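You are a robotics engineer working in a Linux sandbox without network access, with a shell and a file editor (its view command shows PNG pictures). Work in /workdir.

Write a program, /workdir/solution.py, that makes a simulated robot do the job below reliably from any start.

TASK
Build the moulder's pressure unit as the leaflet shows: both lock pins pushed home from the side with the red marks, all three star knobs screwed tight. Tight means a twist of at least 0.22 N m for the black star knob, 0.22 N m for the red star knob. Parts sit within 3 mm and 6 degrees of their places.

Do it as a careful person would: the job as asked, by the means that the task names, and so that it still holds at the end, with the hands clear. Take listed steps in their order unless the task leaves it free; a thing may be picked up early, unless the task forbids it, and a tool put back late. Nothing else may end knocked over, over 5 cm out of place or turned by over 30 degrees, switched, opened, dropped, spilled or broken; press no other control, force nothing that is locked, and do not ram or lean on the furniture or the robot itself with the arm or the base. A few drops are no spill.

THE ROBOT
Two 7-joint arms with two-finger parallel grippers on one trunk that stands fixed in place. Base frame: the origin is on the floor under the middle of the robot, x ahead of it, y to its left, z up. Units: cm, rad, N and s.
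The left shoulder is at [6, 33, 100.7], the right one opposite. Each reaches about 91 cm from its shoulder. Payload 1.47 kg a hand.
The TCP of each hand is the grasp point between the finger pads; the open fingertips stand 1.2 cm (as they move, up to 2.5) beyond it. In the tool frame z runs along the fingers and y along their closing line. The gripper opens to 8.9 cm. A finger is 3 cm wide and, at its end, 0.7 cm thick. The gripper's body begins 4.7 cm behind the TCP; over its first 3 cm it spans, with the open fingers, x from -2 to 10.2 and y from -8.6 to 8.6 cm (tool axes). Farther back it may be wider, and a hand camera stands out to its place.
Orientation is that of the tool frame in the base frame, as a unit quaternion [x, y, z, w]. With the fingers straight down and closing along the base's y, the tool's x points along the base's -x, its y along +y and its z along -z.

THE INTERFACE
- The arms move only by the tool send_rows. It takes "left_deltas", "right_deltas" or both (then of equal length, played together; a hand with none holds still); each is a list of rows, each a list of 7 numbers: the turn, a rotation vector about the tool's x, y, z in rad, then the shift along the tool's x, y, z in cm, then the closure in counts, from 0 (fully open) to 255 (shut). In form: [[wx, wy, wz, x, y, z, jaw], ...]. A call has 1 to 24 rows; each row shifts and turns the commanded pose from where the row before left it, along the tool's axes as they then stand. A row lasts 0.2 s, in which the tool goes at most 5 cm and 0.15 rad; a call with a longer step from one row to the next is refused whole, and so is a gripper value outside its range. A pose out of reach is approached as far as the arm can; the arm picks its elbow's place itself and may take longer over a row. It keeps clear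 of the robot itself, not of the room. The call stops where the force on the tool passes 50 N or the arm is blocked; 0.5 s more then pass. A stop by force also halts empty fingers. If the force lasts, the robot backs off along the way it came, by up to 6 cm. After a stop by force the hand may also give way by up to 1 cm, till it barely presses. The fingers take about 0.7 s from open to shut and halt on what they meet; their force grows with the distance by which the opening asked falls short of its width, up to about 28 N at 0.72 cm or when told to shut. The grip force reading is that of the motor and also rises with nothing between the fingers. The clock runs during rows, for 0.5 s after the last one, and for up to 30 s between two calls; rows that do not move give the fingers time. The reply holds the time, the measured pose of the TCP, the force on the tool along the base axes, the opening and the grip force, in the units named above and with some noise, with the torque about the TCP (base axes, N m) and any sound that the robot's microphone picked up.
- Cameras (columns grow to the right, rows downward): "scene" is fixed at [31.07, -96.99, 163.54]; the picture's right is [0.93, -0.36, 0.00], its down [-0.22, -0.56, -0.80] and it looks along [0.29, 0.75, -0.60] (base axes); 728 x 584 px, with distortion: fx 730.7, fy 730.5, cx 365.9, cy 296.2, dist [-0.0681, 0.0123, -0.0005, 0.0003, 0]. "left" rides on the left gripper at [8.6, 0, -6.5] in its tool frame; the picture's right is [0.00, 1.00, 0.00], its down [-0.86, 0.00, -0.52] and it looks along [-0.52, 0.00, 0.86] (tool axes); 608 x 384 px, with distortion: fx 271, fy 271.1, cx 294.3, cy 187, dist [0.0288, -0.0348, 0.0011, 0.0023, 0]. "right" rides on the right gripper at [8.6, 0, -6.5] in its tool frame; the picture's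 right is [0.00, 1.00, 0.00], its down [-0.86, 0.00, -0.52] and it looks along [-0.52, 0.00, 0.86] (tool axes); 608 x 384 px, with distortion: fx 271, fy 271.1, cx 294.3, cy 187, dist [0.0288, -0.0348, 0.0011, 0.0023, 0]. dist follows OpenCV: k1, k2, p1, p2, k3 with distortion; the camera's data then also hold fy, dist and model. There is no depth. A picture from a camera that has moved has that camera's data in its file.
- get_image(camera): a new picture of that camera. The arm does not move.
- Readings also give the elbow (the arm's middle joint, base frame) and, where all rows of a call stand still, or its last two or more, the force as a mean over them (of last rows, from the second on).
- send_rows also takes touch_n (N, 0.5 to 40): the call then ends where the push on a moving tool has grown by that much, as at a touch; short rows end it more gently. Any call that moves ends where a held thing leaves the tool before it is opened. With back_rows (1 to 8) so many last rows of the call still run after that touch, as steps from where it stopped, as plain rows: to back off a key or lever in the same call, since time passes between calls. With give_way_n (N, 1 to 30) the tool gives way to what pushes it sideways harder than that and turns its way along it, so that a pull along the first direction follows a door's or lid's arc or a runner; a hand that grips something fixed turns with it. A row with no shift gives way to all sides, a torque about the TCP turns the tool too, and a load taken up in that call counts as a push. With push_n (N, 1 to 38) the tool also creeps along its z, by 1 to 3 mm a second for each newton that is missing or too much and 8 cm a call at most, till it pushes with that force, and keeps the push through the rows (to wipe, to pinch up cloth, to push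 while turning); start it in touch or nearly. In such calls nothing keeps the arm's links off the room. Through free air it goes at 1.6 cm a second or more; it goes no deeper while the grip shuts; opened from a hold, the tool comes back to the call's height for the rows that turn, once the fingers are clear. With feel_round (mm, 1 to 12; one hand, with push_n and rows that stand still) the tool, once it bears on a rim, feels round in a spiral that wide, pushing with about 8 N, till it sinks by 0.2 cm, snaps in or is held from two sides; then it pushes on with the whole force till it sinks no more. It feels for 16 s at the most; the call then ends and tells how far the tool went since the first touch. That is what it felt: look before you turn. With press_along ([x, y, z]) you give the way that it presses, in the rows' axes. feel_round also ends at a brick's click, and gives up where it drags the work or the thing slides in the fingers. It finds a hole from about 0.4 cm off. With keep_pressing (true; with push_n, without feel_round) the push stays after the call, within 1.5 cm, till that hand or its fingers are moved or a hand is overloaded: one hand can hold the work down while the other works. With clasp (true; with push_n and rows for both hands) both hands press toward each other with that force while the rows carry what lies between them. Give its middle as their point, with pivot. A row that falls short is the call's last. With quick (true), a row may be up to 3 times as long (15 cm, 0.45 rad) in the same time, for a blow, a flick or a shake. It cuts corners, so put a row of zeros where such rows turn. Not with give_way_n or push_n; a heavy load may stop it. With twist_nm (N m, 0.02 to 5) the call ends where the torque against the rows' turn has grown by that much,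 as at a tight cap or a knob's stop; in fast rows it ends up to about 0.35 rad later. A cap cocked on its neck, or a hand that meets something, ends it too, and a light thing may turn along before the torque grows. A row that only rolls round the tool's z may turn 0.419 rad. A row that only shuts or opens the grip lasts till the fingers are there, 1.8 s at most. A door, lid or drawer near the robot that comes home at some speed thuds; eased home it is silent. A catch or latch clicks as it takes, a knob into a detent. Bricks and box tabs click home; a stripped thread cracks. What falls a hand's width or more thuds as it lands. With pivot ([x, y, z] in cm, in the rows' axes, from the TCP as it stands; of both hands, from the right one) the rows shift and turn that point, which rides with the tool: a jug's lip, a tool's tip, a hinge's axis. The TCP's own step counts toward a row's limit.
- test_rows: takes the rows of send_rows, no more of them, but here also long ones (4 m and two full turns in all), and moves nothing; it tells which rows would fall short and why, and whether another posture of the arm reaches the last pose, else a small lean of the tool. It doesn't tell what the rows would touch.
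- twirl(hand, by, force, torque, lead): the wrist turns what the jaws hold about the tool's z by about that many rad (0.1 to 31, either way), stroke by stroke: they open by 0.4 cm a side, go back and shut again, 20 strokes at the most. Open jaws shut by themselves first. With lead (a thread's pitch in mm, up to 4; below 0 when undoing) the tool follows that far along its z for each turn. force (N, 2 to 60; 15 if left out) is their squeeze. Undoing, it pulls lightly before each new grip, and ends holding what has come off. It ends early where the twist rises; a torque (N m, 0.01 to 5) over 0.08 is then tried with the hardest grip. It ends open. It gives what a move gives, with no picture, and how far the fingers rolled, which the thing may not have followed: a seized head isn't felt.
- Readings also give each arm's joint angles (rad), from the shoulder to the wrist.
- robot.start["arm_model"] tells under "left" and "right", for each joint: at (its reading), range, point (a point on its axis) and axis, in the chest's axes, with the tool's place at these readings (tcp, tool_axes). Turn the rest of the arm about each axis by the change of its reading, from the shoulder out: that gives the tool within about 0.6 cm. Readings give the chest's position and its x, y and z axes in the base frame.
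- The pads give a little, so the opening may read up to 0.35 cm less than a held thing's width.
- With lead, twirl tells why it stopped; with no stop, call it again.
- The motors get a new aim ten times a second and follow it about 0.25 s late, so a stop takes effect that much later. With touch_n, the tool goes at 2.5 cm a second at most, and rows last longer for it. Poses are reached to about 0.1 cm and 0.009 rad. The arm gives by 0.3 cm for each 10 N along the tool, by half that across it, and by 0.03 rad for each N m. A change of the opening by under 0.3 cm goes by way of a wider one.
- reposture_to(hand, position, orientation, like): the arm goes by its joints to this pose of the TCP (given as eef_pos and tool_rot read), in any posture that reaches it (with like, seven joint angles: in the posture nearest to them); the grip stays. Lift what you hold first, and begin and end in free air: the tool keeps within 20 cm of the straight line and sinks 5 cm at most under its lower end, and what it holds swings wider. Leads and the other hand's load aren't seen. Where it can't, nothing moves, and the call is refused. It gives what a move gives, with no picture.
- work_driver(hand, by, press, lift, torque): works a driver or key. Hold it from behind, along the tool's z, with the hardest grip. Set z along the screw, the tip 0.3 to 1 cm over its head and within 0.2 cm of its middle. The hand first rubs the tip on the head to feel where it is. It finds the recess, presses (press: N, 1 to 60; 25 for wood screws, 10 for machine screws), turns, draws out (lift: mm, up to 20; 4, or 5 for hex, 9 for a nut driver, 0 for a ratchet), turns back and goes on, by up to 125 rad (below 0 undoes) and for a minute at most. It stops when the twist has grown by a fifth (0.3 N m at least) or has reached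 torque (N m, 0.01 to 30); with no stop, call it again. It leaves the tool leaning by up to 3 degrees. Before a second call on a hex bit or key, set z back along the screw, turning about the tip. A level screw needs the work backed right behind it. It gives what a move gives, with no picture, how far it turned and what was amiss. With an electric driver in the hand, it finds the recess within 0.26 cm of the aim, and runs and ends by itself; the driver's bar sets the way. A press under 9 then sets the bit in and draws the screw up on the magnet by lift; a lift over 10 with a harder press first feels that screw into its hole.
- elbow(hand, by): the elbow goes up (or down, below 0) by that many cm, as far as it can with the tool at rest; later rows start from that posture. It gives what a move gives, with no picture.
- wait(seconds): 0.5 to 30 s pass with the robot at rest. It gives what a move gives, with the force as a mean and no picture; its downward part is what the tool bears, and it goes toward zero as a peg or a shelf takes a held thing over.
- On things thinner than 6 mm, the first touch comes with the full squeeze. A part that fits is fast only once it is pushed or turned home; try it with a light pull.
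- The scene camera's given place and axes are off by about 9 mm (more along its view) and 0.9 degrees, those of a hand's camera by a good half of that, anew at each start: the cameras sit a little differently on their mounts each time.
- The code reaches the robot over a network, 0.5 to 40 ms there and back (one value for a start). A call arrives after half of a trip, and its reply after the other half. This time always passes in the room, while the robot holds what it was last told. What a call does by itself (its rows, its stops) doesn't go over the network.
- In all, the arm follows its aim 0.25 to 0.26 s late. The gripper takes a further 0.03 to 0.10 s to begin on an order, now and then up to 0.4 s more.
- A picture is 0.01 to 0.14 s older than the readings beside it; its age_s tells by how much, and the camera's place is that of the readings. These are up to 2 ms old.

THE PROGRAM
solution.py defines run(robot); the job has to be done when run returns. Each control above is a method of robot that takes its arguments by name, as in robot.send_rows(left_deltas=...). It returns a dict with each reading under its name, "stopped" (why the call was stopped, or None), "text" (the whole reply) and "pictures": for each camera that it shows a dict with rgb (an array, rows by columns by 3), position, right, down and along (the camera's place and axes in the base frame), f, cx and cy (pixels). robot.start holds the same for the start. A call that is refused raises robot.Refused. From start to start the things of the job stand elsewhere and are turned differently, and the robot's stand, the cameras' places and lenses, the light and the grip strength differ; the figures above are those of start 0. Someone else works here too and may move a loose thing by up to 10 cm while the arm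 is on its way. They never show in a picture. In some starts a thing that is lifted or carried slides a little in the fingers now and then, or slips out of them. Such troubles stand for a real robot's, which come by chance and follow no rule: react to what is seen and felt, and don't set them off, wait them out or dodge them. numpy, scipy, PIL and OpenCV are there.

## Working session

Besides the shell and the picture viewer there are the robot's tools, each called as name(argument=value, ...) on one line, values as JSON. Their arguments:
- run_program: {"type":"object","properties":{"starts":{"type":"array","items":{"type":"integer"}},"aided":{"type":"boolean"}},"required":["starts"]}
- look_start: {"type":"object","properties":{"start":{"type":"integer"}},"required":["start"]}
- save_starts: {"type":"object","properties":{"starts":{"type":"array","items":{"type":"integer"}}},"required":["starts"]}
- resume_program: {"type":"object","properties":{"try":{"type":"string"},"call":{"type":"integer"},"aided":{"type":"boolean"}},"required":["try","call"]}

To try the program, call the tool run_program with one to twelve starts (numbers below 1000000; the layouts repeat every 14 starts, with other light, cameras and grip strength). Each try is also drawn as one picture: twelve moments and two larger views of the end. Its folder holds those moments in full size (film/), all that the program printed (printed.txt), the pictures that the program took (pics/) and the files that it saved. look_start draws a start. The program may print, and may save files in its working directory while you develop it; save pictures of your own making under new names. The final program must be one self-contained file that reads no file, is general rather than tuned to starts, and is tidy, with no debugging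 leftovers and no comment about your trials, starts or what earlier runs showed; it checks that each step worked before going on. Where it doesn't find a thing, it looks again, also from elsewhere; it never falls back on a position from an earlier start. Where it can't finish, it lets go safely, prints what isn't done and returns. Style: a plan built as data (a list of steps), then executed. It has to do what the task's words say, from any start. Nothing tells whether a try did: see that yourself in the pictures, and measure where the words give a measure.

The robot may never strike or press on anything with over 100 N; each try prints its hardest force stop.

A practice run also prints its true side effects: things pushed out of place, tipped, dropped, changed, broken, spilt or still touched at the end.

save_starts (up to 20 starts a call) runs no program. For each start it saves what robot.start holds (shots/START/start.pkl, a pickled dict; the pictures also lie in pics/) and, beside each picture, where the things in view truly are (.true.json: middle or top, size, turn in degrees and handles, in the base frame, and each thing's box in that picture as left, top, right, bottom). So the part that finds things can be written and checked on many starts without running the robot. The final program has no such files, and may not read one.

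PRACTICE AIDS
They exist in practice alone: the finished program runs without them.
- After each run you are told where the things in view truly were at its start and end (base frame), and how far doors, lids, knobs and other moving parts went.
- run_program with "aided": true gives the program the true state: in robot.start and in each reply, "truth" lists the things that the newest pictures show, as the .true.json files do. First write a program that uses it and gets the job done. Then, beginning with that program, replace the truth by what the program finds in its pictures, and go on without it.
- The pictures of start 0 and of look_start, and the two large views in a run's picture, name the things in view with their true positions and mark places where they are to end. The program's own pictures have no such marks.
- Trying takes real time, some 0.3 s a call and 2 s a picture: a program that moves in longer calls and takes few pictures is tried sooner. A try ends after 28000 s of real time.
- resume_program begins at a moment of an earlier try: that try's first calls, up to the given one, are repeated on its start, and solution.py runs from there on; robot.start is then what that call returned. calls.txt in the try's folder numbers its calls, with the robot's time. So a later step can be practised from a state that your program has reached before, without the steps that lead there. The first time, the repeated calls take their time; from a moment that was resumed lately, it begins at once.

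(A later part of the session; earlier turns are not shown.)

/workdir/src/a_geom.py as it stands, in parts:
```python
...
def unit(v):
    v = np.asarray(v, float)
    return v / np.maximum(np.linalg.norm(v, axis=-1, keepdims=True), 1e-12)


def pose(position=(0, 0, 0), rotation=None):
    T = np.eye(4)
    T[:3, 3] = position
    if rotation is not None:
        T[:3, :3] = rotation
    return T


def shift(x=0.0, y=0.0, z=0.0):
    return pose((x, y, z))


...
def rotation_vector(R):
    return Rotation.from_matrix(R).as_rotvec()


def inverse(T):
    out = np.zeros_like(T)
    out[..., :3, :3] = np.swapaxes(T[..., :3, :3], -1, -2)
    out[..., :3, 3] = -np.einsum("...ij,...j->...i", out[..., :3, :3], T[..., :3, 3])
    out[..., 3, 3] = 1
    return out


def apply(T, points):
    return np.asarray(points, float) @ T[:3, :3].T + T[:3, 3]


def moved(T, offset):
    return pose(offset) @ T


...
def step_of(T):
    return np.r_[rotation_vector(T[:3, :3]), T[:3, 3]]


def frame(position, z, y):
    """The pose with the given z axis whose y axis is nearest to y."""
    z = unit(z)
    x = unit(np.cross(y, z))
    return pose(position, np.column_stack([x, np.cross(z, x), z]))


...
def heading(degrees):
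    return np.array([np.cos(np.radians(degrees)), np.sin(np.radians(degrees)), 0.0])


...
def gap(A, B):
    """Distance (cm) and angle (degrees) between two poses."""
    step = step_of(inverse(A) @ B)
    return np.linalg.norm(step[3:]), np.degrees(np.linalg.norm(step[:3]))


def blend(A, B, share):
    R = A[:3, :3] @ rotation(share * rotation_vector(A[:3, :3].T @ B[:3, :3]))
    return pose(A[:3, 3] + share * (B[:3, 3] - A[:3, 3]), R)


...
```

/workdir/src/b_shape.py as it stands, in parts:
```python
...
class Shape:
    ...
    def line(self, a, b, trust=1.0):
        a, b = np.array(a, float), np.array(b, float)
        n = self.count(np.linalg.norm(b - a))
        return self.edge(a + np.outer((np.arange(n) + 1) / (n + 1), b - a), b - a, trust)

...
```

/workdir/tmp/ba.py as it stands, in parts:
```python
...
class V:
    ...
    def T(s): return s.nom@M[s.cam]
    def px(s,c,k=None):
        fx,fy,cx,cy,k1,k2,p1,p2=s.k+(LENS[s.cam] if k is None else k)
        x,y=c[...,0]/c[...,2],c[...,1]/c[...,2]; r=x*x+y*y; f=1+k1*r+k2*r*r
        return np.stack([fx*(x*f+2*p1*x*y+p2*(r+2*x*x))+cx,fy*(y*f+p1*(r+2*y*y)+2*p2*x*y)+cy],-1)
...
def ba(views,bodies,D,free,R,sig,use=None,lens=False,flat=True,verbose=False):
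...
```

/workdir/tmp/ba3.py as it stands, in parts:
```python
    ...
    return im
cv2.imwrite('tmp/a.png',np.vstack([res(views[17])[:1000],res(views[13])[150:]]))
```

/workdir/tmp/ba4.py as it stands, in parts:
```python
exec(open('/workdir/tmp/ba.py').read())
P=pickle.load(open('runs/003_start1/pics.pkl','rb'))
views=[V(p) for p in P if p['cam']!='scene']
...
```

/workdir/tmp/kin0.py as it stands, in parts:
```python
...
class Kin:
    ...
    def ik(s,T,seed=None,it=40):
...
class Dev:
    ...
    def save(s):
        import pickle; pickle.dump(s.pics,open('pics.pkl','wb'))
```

View /workdir/runs/004_start1/film.png

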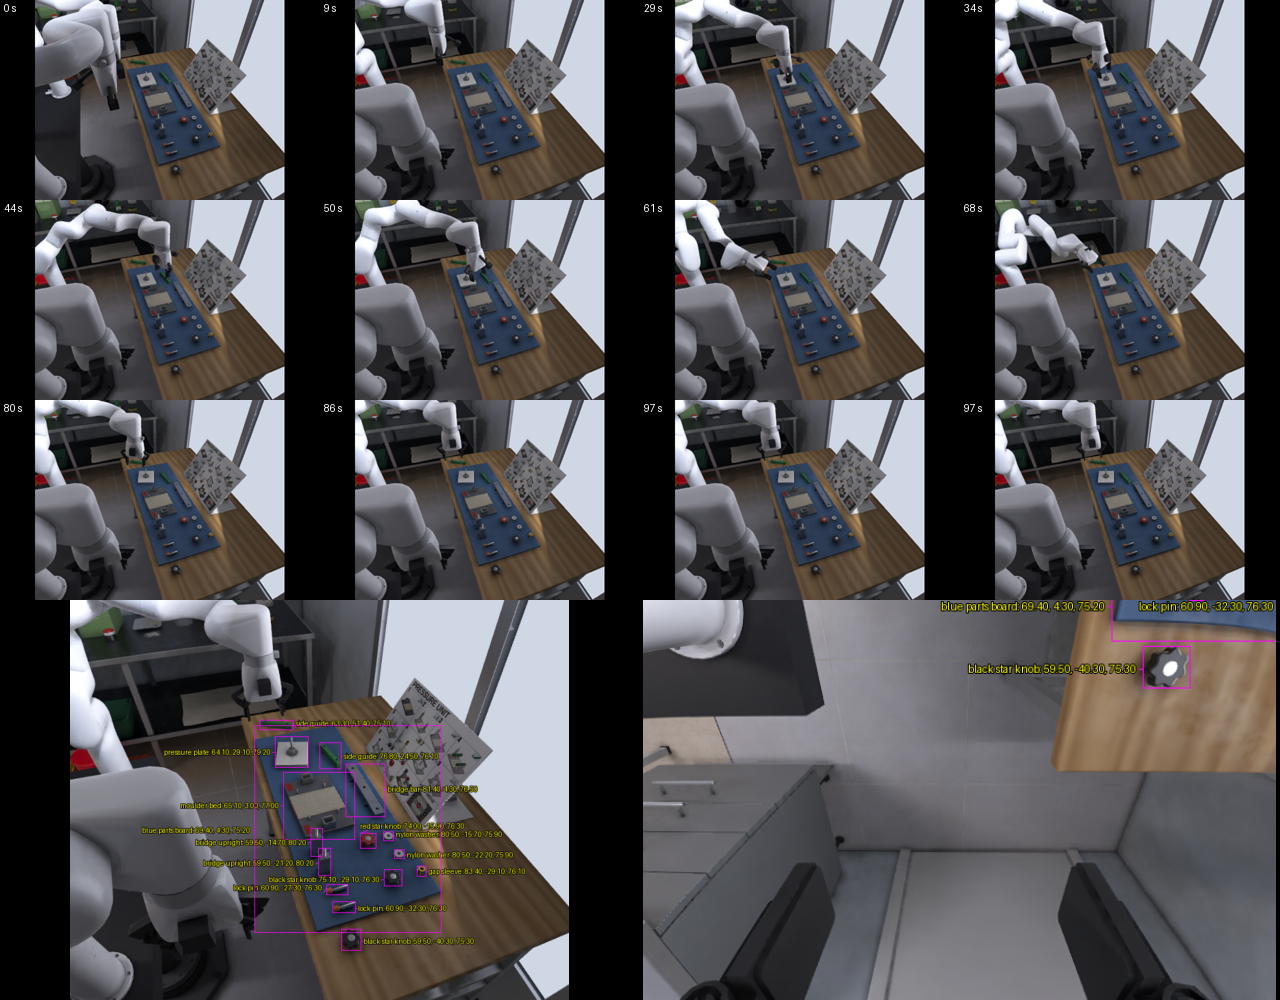

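```bash
cd /workdir; cat > tmp/ba5.py <<'E'
exec(open('/workdir/tmp/ba.py').read())
P=pickle.load(open('runs/004_start1/pics.pkl','rb'))[:20]
views=[V(p) for p in P]
M,bodies,D,REST=pickle.load(open('tmp/ba4.pkl','rb'))
M['left']=pickle.load(open('tmp/ba2.pkl','rb'))[0]['left']
for i in range(6): ba(views,bodies,D,[],4,3,use=lambda v,b:b in(0,1,2,3,7,8,11),verbose=i==5)
print(step_of(M['left']),bodies[0][1][:3,3])
for i,v in enumerate(views):
    v.base=v.cam; v.cam='d%02d'%i; M[v.cam]=M[v.base].copy(); LENS[v.cam]=np.zeros(8)
for i,(R,sig) in enumerate([(3,2),(3,2),(3,1),(3,1),(2,1),(2,.7)]):
    ba(views,bodies,D,[],R,sig,verbose=i==5)
print(bodies[0][1][:3,3])
for v in views:
    A=v.nom@M[v.cam]; B=v.nom@M[v.base]
    Tt=v.p['T'+v.base]; E=A@inverse(B)
    print(v.cam,'%-22s'%v.p['tag'],'rot mrad',(1000*rotation_vector(E[:3,:3])).round(1),'tcp mm',(10*(apply(E,Tt[:3,3])-Tt[:3,3])).round(1),v.p['q'])
E
export OMP_NUM_THREADS=1 OPENBLAS_NUM_THREADS=1; time python3 tmp/ba5.py
```

```text
{'bed': 0.26, 'bar': 0.19, 'plate': 0.35, 'guide': 0.24, 'washer': 0.27, 'knob': 0.28}

[ 0.001  0.011 -0.016  0.131  0.883 -0.59 ] [65.586  4.552 74.988]
{'bed': 0.18, 'bar': 0.12, 'plate': 0.24, 'upright': 0.31, 'guide': 0.16, 'washer': 0.14, 'knob': 0.23}

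[65.58   4.512 74.999]
d00 60 200 False           rot mrad [-0.7  1.4 -0. ] tcp mm [ 0.4 -0.3  0.1] [0.077, 0.552, 0.497, 1.468, -0.255, 1.204, -2.185]
d01 60 200 False late      rot mrad [-0.5  1.3  0.2] tcp mm [ 0.4 -0.4  0. ] [0.079, 0.552, 0.497, 1.468, -0.253, 1.204, -2.183]
d02 50 130 False           rot mrad [-1.2 -1.4  0.2] tcp mm [-0.1 -0.5 -0.4] [0.545, 0.305, -0.255, 1.845, 0.204, 0.883, 2.452]
d03 50 130 False late      rot mrad [-1.5 -1.4  0.2] tcp mm [ 0.  -0.1 -0.2] [0.543, 0.305, -0.255, 1.847, 0.204, 0.883, 2.449]
d04 70 90 False            rot mrad [-2.   1.  -0.5] tcp mm [ 0.2 -0.2  0.2] [0.579, 0.691, -0.232, 1.173, -0.037, 1.368, 1.972]
d05 70 90 False late       rot mrad [-1.5  0.7 -0.5] tcp mm [0.3 0.1 0.1] [0.581, 0.689, -0.232, 1.176, -0.037, 1.367, 1.974]
d06 60 60 False            rot mrad [-1.6  1.2 -0.6] tcp mm [ 0.1  0.  -0. ] [0.396, 0.665, -0.098, 1.222, 0.037, 1.251, 1.353]
d07 60 60 False late       rot mrad [-1.6  1.1 -0.3] tcp mm [0.2 0.2 0.1] [0.396, 0.665, -0.098, 1.222, 0.037, 1.251, 1.353]
d08 60 20 False            rot mrad [-0.3  1.9 -1.5] tcp mm [ 0.4 -0.3  0.2] [0.337, 0.805, 0.03, 0.988, -0.033, 1.332, 0.712]
d09 60 20 False late       rot mrad [-0.5  2.6 -1.6] tcp mm [ 0.4 -0.4  0. ] [0.337, 0.805, 0.03, 0.991, -0.033, 1.33, 0.714]
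d10 60 -20 False           rot mrad [-2.   0.1 -1.7] tcp mm [ 0.  -0.   0.3] [0.328, 0.88, 0.148, 0.866, -0.115, 1.382, 0.091]
d11 60 -20 False late      rot mrad [-1.8  0.3 -1.5] tcp mm [-0.1 -0.1  0.3] [0.328, 0.88, 0.147, 0.866, -0.115, 1.382, 0.094]
d12 70 -60 False           rot mrad [-1.1  2.5  0.5] tcp mm [ 0.1 -0.4  0.3] [0.131, 0.578, 0.342, 1.421, -0.079, 1.014, -0.607]
d13 70 -60 False late      rot mrad [-1.2  2.7  0.1] tcp mm [ 0.5 -0.3  0.3] [0.131, 0.578, 0.342, 1.422, -0.079, 1.012, -0.606]
d14 80 150 True            rot mrad [-0.3 -0.3  0.2] tcp mm [ 0.2 -0.1  0.1] [-0.202, 0.169, 0.684, 2.346, 0.646, -0.075, -0.754]
d15 80 150 True late       rot mrad [ 0.5 -0.4 -0.2] tcp mm [-0.1 -0.6 -0.2] [-0.194, 0.169, 0.674, 2.346, 0.639, -0.073, -0.749]
d16 60 150 True            rot mrad [1.2 2.7 0.8] tcp mm [ 0.1 -0.9  0.5] [-0.562, 0.216, 0.794, 2.752, -0.258, -0.799, -0.105]
d17 60 150 True late       rot mrad [1.  2.6 0.6] tcp mm [ 0.2 -0.7  0.5] [-0.562, 0.218, 0.794, 2.751, -0.26, -0.799, -0.105]
d18 55 120 True            rot mrad [ 1.5 -0.7  0.8] tcp mm [-0.4 -1.   0.2] [-1.447, 1.145, 1.447, 2.463, 0.007, 0.091, -1.435]
d19 55 120 True late       rot mrad [ 1.5 -0.9  0.9] tcp mm [-0.4 -1.   0.3] [-1.447, 1.145, 1.447, 2.464, 0.007, 0.089, -1.435]
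real	0m14.690s
user	0m13.637s
sys	0m0.456s
```

```bash
cd /workdir
cat > tmp/meas.py <<'E'
exec(open('/workdir/tmp/ba.py').read())
P=pickle.load(open('runs/003_start1/pics.pkl','rb'))
views=[V(p) for p in P if p['cam']!='scene']
M,bodies,D,REST=pickle.load(open('tmp/ba4.pkl','rb'))
for i,v in enumerate(views): v.cam='c%02d'%i; LENS[v.cam]=np.zeros(8)
def ortho(v,F,w,h,s):
    u,w_=np.meshgrid(np.arange(-w,w,1/s),np.arange(h,-h,-1/s))
    uv=v.px(apply(inverse(v.T())@F,np.stack([u,w_,0*u],-1))).astype('f4')
    im=cv2.remap(v.p['rgb'][...,::-1].copy(),uv[...,0],uv[...,1],cv2.INTER_CUBIC); im=(255*(im/255.)**.7).astype('u1')
    ov=im.copy()
    for i in range(-int(w),int(w)+1):
        cv2.line(ov,(int((i+w)*s),0),(int((i+w)*s),im.shape[0]),(0,255,255),1); cv2.putText(im,str(i),(int((i+w)*s)+2,12),0,0.4,(0,255,255))
    for i in range(-int(h),int(h)+1):
        cv2.line(ov,(0,int((h-i)*s)),(im.shape[1],int((h-i)*s)),(0,255,255),1); cv2.putText(im,str(i),(2,int((h-i)*s)-2),0,0.4,(0,255,255))
    return cv2.addWeighted(im,0.75,ov,0.25,0)
if __name__=='__main__':
  fx=lambda x,y,z:frame([x,y,z],-X,Z)
  fy=lambda x,y,z:frame([x,y,z],-Y,Z)
  L=[(20,fx(65.51-1.75,14.5,77)),(18,fx(65.51-1.75,14.5,77)),(2,fx(59.5-1.3,-21,77)),(20,fx(65.51-4.5,10.45,77)),
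   (6,fy(61,-32,77)),(6,fy(59.5,-21-1.3,77)),(20,fx(63.52-5.5,31,77)),(20,fx(63.52,26,81)),
   (9,frame([59.55,-40.32,76],heading(-135),Z)),(13,shift(81.5,-1.5,76)),(0,shift(59.5,-21,76)),(7,shift(61,-32,76.2))]
  ims=[ortho(views[i],F,3.2,3.2,62) for i,F in L]
  cv2.imwrite('tmp/a.png',np.vstack([np.hstack(ims[i:i+4]) for i in(0,4,8)]))
E
python3 tmp/meas.py
```

```text
(no output)
```

View /workdir/tmp/a.png

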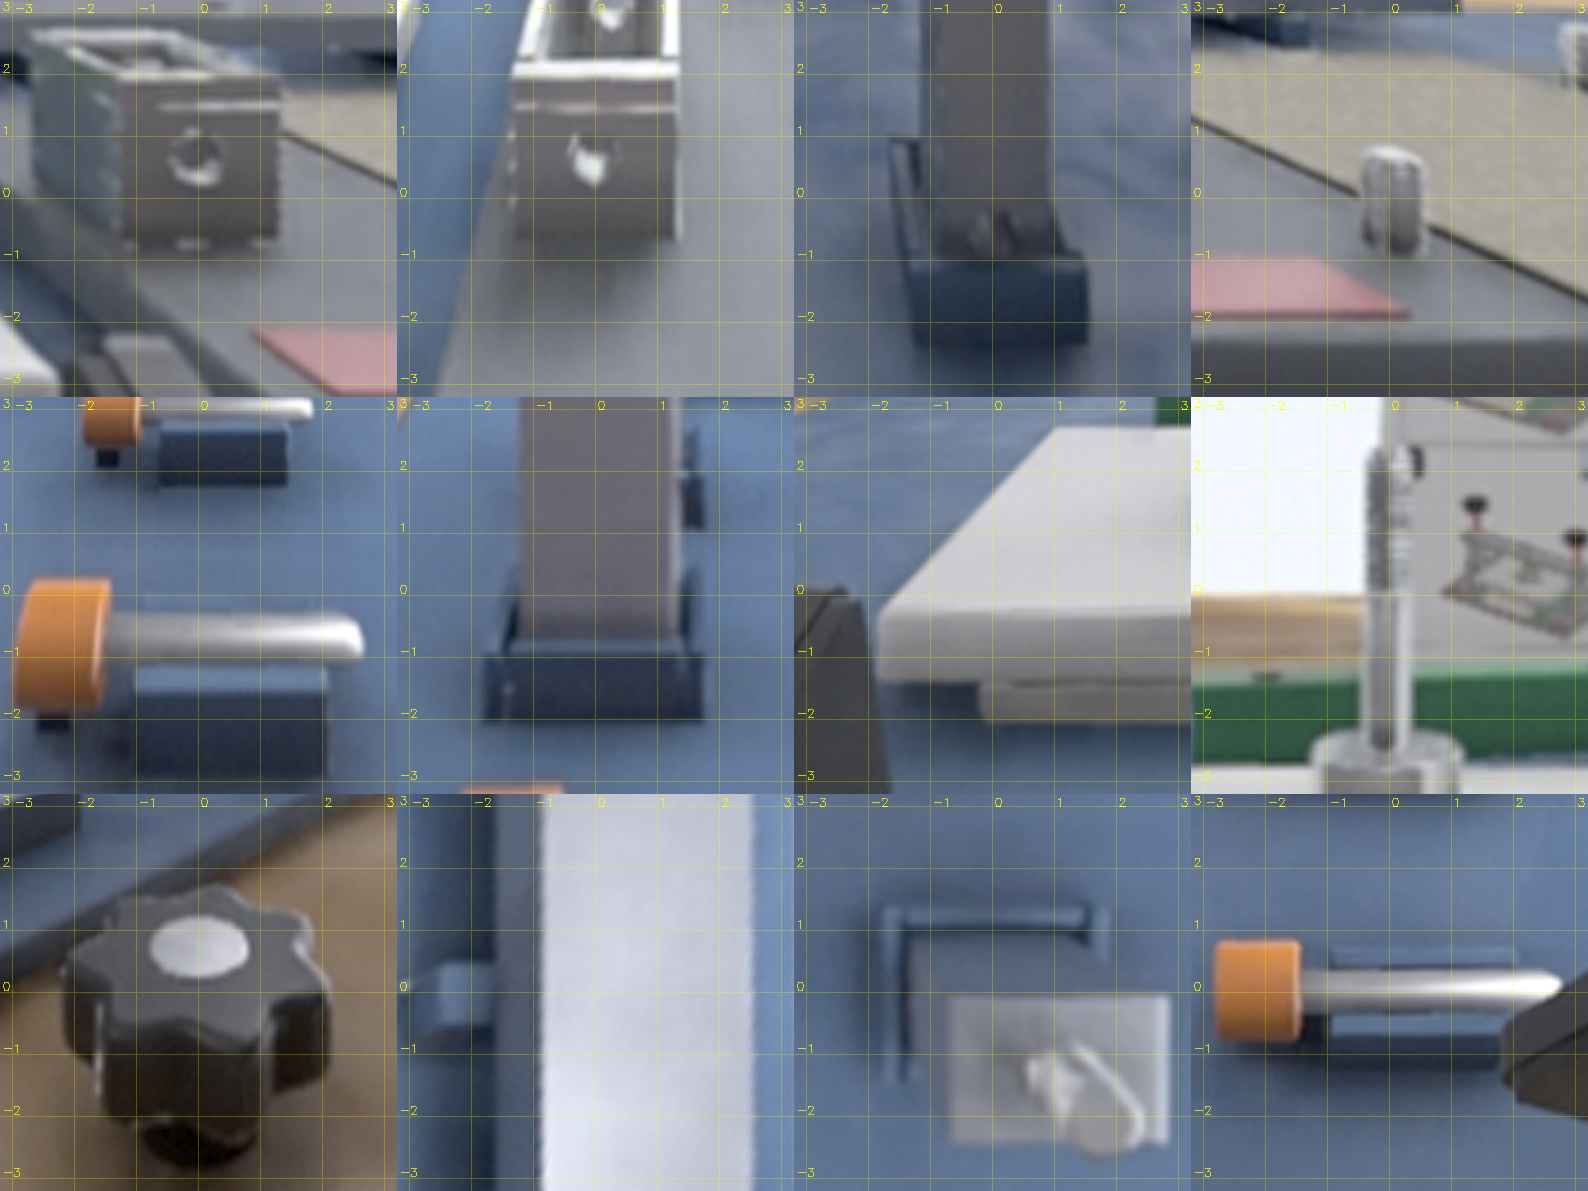

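```bash
cd /workdir; cat > tmp/exp0.py <<'E'
exec(open('/workdir/tmp/kin0.py').read())
import time
np.set_printoptions(precision=2,suppress=True,linewidth=170)
def tipz(w): return 1.2+np.sqrt(5.5**2-(w/2-0.9)**2)-4.204
def jawof(w): return float(np.interp(-w,[-8.9,-6.78,-4.67,-2.61,-1.18,-0.57,0],[0,60,120,180,220,240,255]))
def G(p,c,t=0,w=None):
    h=heading(c); z=np.sin(np.radians(t))*h-np.cos(np.radians(t))*Z; x=np.cos(np.radians(t))*h+np.sin(np.radians(t))*Z
    return pose(np.array(p,float)-(z*tipz(w) if w else 0),np.column_stack([x,np.cross(z,x),z]))
class E(Dev):
    def __init__(s,robot):
        Dev.__init__(s,robot); s.cmd={}; s.n=0
        for h in s.jaw:
            s.jaw[h]=255 if s.r[h+'_gripper_force']>10 else jawof(s.r[h+'_opening'])
    def rows(s,h,Ts,jaw=None,lin=4.5,ang=0.14,**kw):
        if jaw is not None: s.jaw[h]=jaw
        c=s.cmd.get(h,s.T(h)); rows=[]
        for T in Ts:
            d,a=gap(c,T); n=int(max(1,np.ceil(d/lin),np.ceil(np.radians(a)/ang))); c0=c
            for i in range(1,n+1):
                nx=blend(c0,T,i/n); rows.append([*map(float,step_of(inverse(c)@nx)),s.jaw[h]]); c=nx
        s.cmd[h]=c
        for i in range(0,len(rows),24):
            s.r=s.robot.send_rows(**{h+'_deltas':rows[i:i+24]},**kw); s.n+=1
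            if s.r['stopped']: s.cmd[h]=s.T(h); break
        return s.r
    def say(s,h,tag):
        r=s.r; T=s.T(h)
        extra={k:v for k,v in r.items() if not k.startswith(('left_','right_','chest','text','time','pictures','truth','stop')) and 'joints allow' not in k}
        print(f"[{s.n}] t{r['time_s']} {tag}: tip",T[:3,3]+T[:3,2]*tipz(r[h+'_opening']),'F',r.get(h+'_mean force',r[h+'_contact_force']),'M',r[h+'_moment'],'open',r[h+'_opening'],r[h+'_gripper_force'],(r['stopped'] or '')[:90],extra or '')
    def fine(s,h,T,n=2):
        for i in range(n):
            m=s.T(h); d,a=gap(m,T)
            if d<0.04 and a<0.25: break
            s.rows(h,[s.cmd.get(h,m)@inverse(m)@T])
    def fly(s,h,T,z=98,via=None):
        c=s.cmd.get(h,s.T(h))
        def high(T):
            U=moved(T,(0,0,max(0,z-T[2,3])))
            for k in range(20):
                if s.k[h].ik(U)[1][0]<0.1: break
                v=U[:3,3]-s.k[h].pt[0]; v[2]=0; U=moved(U,-unit(v))
            return U
        A,B=high(c),high(T)
        def ct(T): return np.degrees(np.arctan2(T[1,1],T[0,1]))+90, np.degrees(np.arcsin(T[2,0]))
        (c0,t0),(c1,t1)=ct(A),ct(B)
        def bearing(T): v=T[:3,3]-s.k[h].pt[0]; return np.degrees(np.arctan2(v[1],v[0]))
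        q7=s.r[h+'_joint angles'][6]*(1 if h=='left' else -1)
        c0=c0-360*np.round((c0-bearing(A)-np.degrees(q7))/360); c1=c1-360*np.round((c1-bearing(B))/360)
        n=int(max(1,abs(c1-c0)/20,gap(A,B)[0]/8)); n=int(max(np.ceil(abs(c1-c0)/7.5),np.ceil(gap(A,B)[0]/4.4),np.ceil(abs(t1-t0)/7),1))
        s.rows(h,[A]+[G(A[:3,3]+(B[:3,3]-A[:3,3])*u,c0+(c1-c0)*u,t0+(t1-t0)*u) for u in np.linspace(0,1,n+1)[1:]]+[T])
        if gap(s.T(h),T)[0]>0.5 or gap(s.T(h),T)[1]>2: s.say(h,'SHORT'); print(s.r[h+'_joint angles'],gap(s.T(h),T)); s.save(); raise SystemExit
    def by(s,h,v,**kw): return s.rows(h,[moved(s.cmd.get(h,s.T(h)),v)],**kw)
    def snap(s,h,tag=''):
        r=Dev.snap(s,h,tag); s.n+=1; s.pics[-1]['q']=s.r[h+'_joint angles']; return r
    def pick(s,h,T,w,up=6,tag=''):
        s.jaw[h]=jawof(min(8.9,w+2.0)); s.fly(h,moved(T,(0,0,up))); s.fine(h,moved(T,(0,0,up)),1)
        s.by(h,(0,0,-up),lin=1.5); s.fine(h,T,1); s.rows(h,[s.cmd[h]],255); s.say(h,'grip '+tag); s.snap(h,'grip '+tag)
        s.by(h,(0,0,2.5),lin=0.7); c=s.cmd[h]; s.rows(h,[c,c,c]); s.say(h,'lifted')
    def drop(s,h,w,up=6):
        s.rows(h,[s.cmd[h]],jawof(min(8.9,w+1.6))); s.say(h,'open'); s.by(h,(0,0,up),lin=2)
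    def truth(s,h,names):
        r=s.snap(h,'check')
        print('   truth',[(t['name'],t['centre'],t['yaw'],t['tilt']) for t in r['truth'] if any(n in t['name'] for n in names)])
E
cat > solution.py <<'E'
exec(open('/workdir/tmp/exp0.py').read())
def run(robot):
    try: go(robot)
    except SystemExit: pass
def go(robot):
    d=E(robot); t0=time.time(); R,L='right','left'
    d.fly(L,G([48,14,98],180),104); d.fly(R,G([44,-16,106],90,45),106); d.snap(R,'gripper side')
    d.fly(L,G([48,14,98],90),98); d.snap(R,'gripper back'); d.rows(L,[d.cmd[L]],200); d.snap(R,'gripper back 200')
    d.fly(L,G([40,42,102],90),102)
    # upright, right socket, 1.5 mm off
    d.pick(R,G([59.5,-21,79.8],0,0,1.8),1.8,7,'upright')
    T=G([65.51+0.15,-5.5,84.3],0,0,1.8); d.fly(R,T,94); d.fine(R,T); d.say(R,'above'); d.snap(R,'above socket')
    for k in range(4):
        tip=d.T(R)[2,3]-tipz(1.8); d.by(R,(0,0,80.9-tip),lin=0.25,touch_n=5+2*k); d.say(R,'down')
        if d.T(R)[2,3]-tipz(1.8)<81.4: break
    d.drop(R,1.8,7); d.truth(R,['upright','bed'])
    # upright, left socket, tilted grasp, 1 mm off
    d.pick(R,G([59.5,-14.5,79.8],0,25,1.8),1.8,7,'upright')
    T=G([65.51,14.5+0.1,84.3],0,25,1.8); d.fly(R,T,94); d.fine(R,T); d.say(R,'above'); d.snap(R,'above socket')
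    for k in range(4):
        tip=d.T(R)[2,3]-tipz(1.8)*np.cos(np.radians(25)); d.by(R,(0,0,80.9-tip),lin=0.25,touch_n=5+2*k); d.say(R,'down')
        if d.T(R)[2,3]-tipz(1.8)*np.cos(np.radians(25))<81.4: break
    d.drop(R,1.8,7); d.truth(R,['upright','bed'])
    # pin
    d.pick(R,G([58.8-0.7,-27,75.65],179,0,1.4),1.4,4,'pin')
    T=G([63.76-0.4-4.8-0.7,-5.5+0.05,77.65-0.65],179,0,1.4); d.fly(R,T,93); d.fine(R,T); d.say(R,'before hole'); d.snap(R,'before hole')
    for k in range(5):
        d.by(R,(62.1-d.T(R)[0,3],0,0),lin=0.25,touch_n=4+k); d.say(R,'in')
        if d.T(R)[0,3]>61.9: break
    d.snap(R,'pin in'); d.rows(R,[d.cmd[R]],jawof(2.6)); d.by(R,(-2.2,0,0)); d.rows(R,[d.cmd[R]],250); d.truth(R,['pin','bed'])
    for f in (3,6):
        d.by(R,(3,0,0),lin=0.2,touch_n=f); d.say(R,'push')
    d.by(R,(-1.5,0,0)); d.by(R,(0,0,10)); d.truth(R,['pin','bed','upright'])
    d.save(); print('real',time.time()-t0)
E
```

```text
(no output)
```

run_program(starts=[1], aided=true)

```text
start 1: the program ran to its end; ended at 84 s after 56 calls; force stops 1, the hardest at 50 N; side effects: pu pin0 is still touched; pu upright1 is still touched; picture: runs/005_start1/film.png
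truly, at the start (base frame, cm): moulder bed middle [65.4, 4.5, 77.0], turned -90.0 degrees; side guide middle [76.9, 24.7, 76.1], turned 10.0 degrees; bridge upright middle [59.5, -14.5, 80.2], turned -90.0 degrees; lock pin middle [60.9, -27.0, 76.3], turned -90.0 degrees; nylon washer middle [80.5, -15.5, 75.9], turned -90.0 degrees; side guide middle [63.3, 51.4, 75.1], turned -119.0 degrees; bridge upright middle [59.5, -21.0, 80.2], turned -90.0 degrees; lock pin middle [60.9, -32.0, 76.3], turned -90.0 degrees; nylon washer middle [80.5, -22.0, 75.9], turned -90.0 degrees; pressure plate middle [63.5, 26.0, 79.2], turned -90.0 degrees; gap sleeve middle [83.4, -28.9, 76.1], turned -44.0 degrees; bridge bar middle [81.5, 4.5, 76.5], turned -90.0 degrees; black star knob middle [59.5, -40.3, 75.3], turned 138.0 degrees; black star knob middle [75.1, -28.9, 76.3], turned 120.0 degrees; red star knob middle [74.0, -15.7, 76.3], turned 90.0 degrees; blue parts board middle [69.5, 4.5, 75.2], turned -90.0 degrees
truly, at the end (base frame, cm): moulder bed middle [65.4, 4.5, 77.0], turned -90.0 degrees; side guide middle [76.9, 24.7, 76.1], turned 10.0 degrees; bridge upright middle [65.5, 14.5, 81.5], turned -90.0 degrees; lock pin middle [61.1, -5.0, 80.3], turned -91.0 degrees; nylon washer middle [80.5, -15.5, 75.9], turned -90.0 degrees; side guide middle [63.3, 51.4, 75.1], turned -119.0 degrees; bridge upright middle [61.0, -6.2, 78.8], turned -106.0 degrees; lock pin middle [60.9, -32.0, 76.3], turned -90.0 degrees; nylon washer middle [80.5, -22.0, 75.9], turned -90.0 degrees; pressure plate middle [63.5, 26.0, 79.2], turned -90.0 degrees; gap sleeve middle [83.4, -28.9, 76.1], turned -44.0 degrees; bridge bar middle [81.5, 4.5, 76.5], turned -90.0 degrees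; black star knob middle [59.5, -40.3, 75.3], turned 138.0 degrees; black star knob middle [75.1, -28.9, 76.3], turned 121.0 degrees; red star knob middle [74.0, -15.7, 76.3], turned 90.0 degrees; blue parts board middle [69.5, 4.5, 75.2], turned -90.0 degrees
8  79.78] F [0.05, -0.16, -0.06] M [0.02, 0.01, 0.02] open 1.82 21.7  
[19] t34.1 lifted: tip [ 59.46 -20.92  82.24] F [0.14, 0.26, -1.07] M [0.02, 0.02, -0.03] open 1.82 22.0  
[22] t38.0 above: tip [65.65 -5.44 84.38] F [-0.6, -0.1, -0.5] M [0.0, 0.0, 0.01] open 1.82 21.9  
[24] t39.7 down: tip [65.83 -5.48 83.79] F [-1.4, -0.3, 0.3] M [0.02, 0.03, 0.0] open 1.82 22.2 stopped in row 6 (right hand): the force on the tool changed by as much as was asked; the  
[25] t41.1 down: tip [65.93 -5.43 83.77] F [-0.1, 0.3, 0.0] M [-0.01, -0.02, 0.02] open 1.82 22.3 stopped in row 4 (right hand): the force on the tool changed by as much as was asked; the  
[26] t42.5 down: tip [65.87 -5.45 83.77] F [-0.6, -0.2, 0.3] M [0.03, -0.04, 0.03] open 1.82 22.1 stopped in row 5 (right hand): the force on the tool changed by as much as was asked; the  
[27] t44.0 down: tip [65.85 -5.48 83.77] F [-0.2, -1.7, 0.3] M [-0.01, -0.01, -0.01] open 1.82 21.8 stopped in row 5 (right hand): the force on the tool changed by as much as was asked; the  
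[28] t45.0 open: tip [65.75 -5.47 83.86] F [0.18, 0.28, 0.14] M [-0.02, -0.02, 0.0] open 3.46 0.1  
   truth [('moulder bed', [65.4, 4.5, 77.0], -90.0, 0), ('bridge upright', [59.5, -14.5, 80.2], -90.0, 0), ('bridge upright', [60.4, -6.0, 78.7], -102.0, 117)]
[35] t52.6 grip upright: tip [ 59.53 -14.42  79.83] F [0.09, 0.42, 0.18] M [0.06, -0.03, -0.02] open 1.81 22.0  
[38] t55.0 lifted: tip [ 59.46 -14.45  82.29] F [-0.05, 0.1, -1.0] M [0.0, 0.02, 0.03] open 1.81 21.9  
[41] t59.6 above: tip [65.51 14.54 84.36] F [0.3, -0.5, -1.0] M [-0.02, -0.01, 0.02] open 1.81 22.1  
[43] t63.0 down: tip [65.48 14.53 81.16] F [1.6, -1.2, 1.8] M [-0.02, -0.08, 0.01] open 1.81 21.9  
[44] t63.9 open: tip [65.44 14.52 81.09] F [0.36, -0.43, 0.43] M [0.0, 0.04, -0.01] open 3.44 0.1  
   truth [('moulder bed', [65.4, 4.5, 77.0], -90.0, 0), ('bridge upright', [65.5, 14.5, 81.5], -90.0, 0), ('bridge upright', [60.4, -6.0, 78.7], -102.0, 117)]
[52] t76.8 grip pin: tip [ 58.09 -26.95  75.61] F [-0.03, 0.09, 0.16] M [0.01, -0.02, -0.01] open 1.4 22.0  
[55] t79.3 lifted: tip [ 57.95 -26.92  78.1 ] F [-0.19, -0.03, -0.17] M [-0.01, -0.03, 0.0] open 1.4 22.2  
[56] t84.0 SHORT: tip [58.33 -4.94 79.57] F [-3.5, -1.4, 3.0] M [-0.05, 0.03, -0.05] open 1.4 22.0 stopped in row 17 (right hand): the force on the tool passed its limit at 50 N (the readin 
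[0.389, 0.567, 0.124, 1.705, -0.098, 0.857, -2.566] (np.float64(2.6512756690099626), np.float64(1.1607374272988904))
```

```bash
cd /workdir && ls -la . src tmp runs
```

```text
.:
total 40
drwxr-xr-x  8 agent agent 4096 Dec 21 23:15 .
drwxr-xr-x 22 root  root  4096 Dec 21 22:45 ..
drwxr-xr-x  2 agent agent 4096 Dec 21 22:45 pics
drwxr-xr-x  6 agent agent 4096 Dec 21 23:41 runs
drwxr-xr-x 16 agent agent 4096 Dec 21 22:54 shots
-rw-r--r--  1 agent agent 1995 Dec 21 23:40 solution.py
drwxr-xr-x  2 agent agent 4096 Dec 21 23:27 src
drwxr-xr-x  3 agent agent 4096 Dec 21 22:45 start0
drwxr-xr-x  2 agent agent 4096 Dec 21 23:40 tmp

runs:
total 24
drwxr-xr-x 6 agent agent 4096 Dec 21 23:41 .
drwxr-xr-x 8 agent agent 4096 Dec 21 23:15 ..
drwxr-xr-x 4 agent agent 4096 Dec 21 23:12 002_start0
drwxr-xr-x 4 agent agent 4096 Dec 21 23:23 003_start1
drwxr-xr-x 4 agent agent 4096 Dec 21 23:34 004_start1
drwxr-xr-x 4 agent agent 4096 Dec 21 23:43 005_start1

src:
total 20
drwxr-xr-x 2 agent agent 4096 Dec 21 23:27 .
drwxr-xr-x 8 agent agent 4096 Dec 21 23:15 ..
-rw-r--r-- 1 agent agent 2324 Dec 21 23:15 a_geom.py
-rw-r--r-- 1 agent agent 5693 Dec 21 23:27 b_shape.py

tmp:
total 11164
drwxr-xr-x 2 agent agent    4096 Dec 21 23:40 .
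drwxr-xr-x 8 agent agent    4096 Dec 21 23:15 ..
-rw-r--r-- 1 agent agent 1704131 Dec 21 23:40 a.png
-rw-r--r-- 1 agent agent 1927118 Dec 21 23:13 b.png
-rw-r--r-- 1 agent agent    5257 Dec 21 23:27 ba.py
-rw-r--r-- 1 agent agent    4184 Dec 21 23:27 ba1.pkl
-rw-r--r-- 1 agent agent    1131 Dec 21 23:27 ba1.py
-rw-r--r-- 1 agent agent    4882 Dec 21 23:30 ba2.pkl
-rw-r--r-- 1 agent agent     831 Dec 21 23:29 ba2.py
-rw-r--r-- 1 agent agent     816 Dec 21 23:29 ba3.py
-rw-r--r-- 1 agent agent    9239 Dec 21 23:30 ba4.pkl
-rw-r--r-- 1 agent agent     930 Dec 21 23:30 ba4.py
-rw-r--r-- 1 agent agent     873 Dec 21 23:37 ba5.py
-rw-r--r-- 1 agent agent     527 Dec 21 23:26 crop.py
-rw-r--r-- 1 agent agent    2504 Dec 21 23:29 dims.py
-rw-r--r-- 1 agent agent    3871 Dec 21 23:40 exp0.py
-rw-r--r-- 1 agent agent    4334 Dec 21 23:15 kin0.py
-rw-r--r-- 1 agent agent 2218271 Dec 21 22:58 m0.png
-rw-r--r-- 1 agent agent 1093538 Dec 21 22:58 m12.png
-rw-r--r-- 1 agent agent 2167507 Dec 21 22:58 m4.png
-rw-r--r-- 1 agent agent 2207389 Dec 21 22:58 m8.png
-rw-r--r-- 1 agent agent    1515 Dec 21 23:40 meas.py
-rw-r--r-- 1 agent agent     921 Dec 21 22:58 mont.py
-rw-r--r-- 1 agent agent    1066 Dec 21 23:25 ortho.py
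-rw-r--r-- 1 agent agent     436 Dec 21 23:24 sheet.py
```

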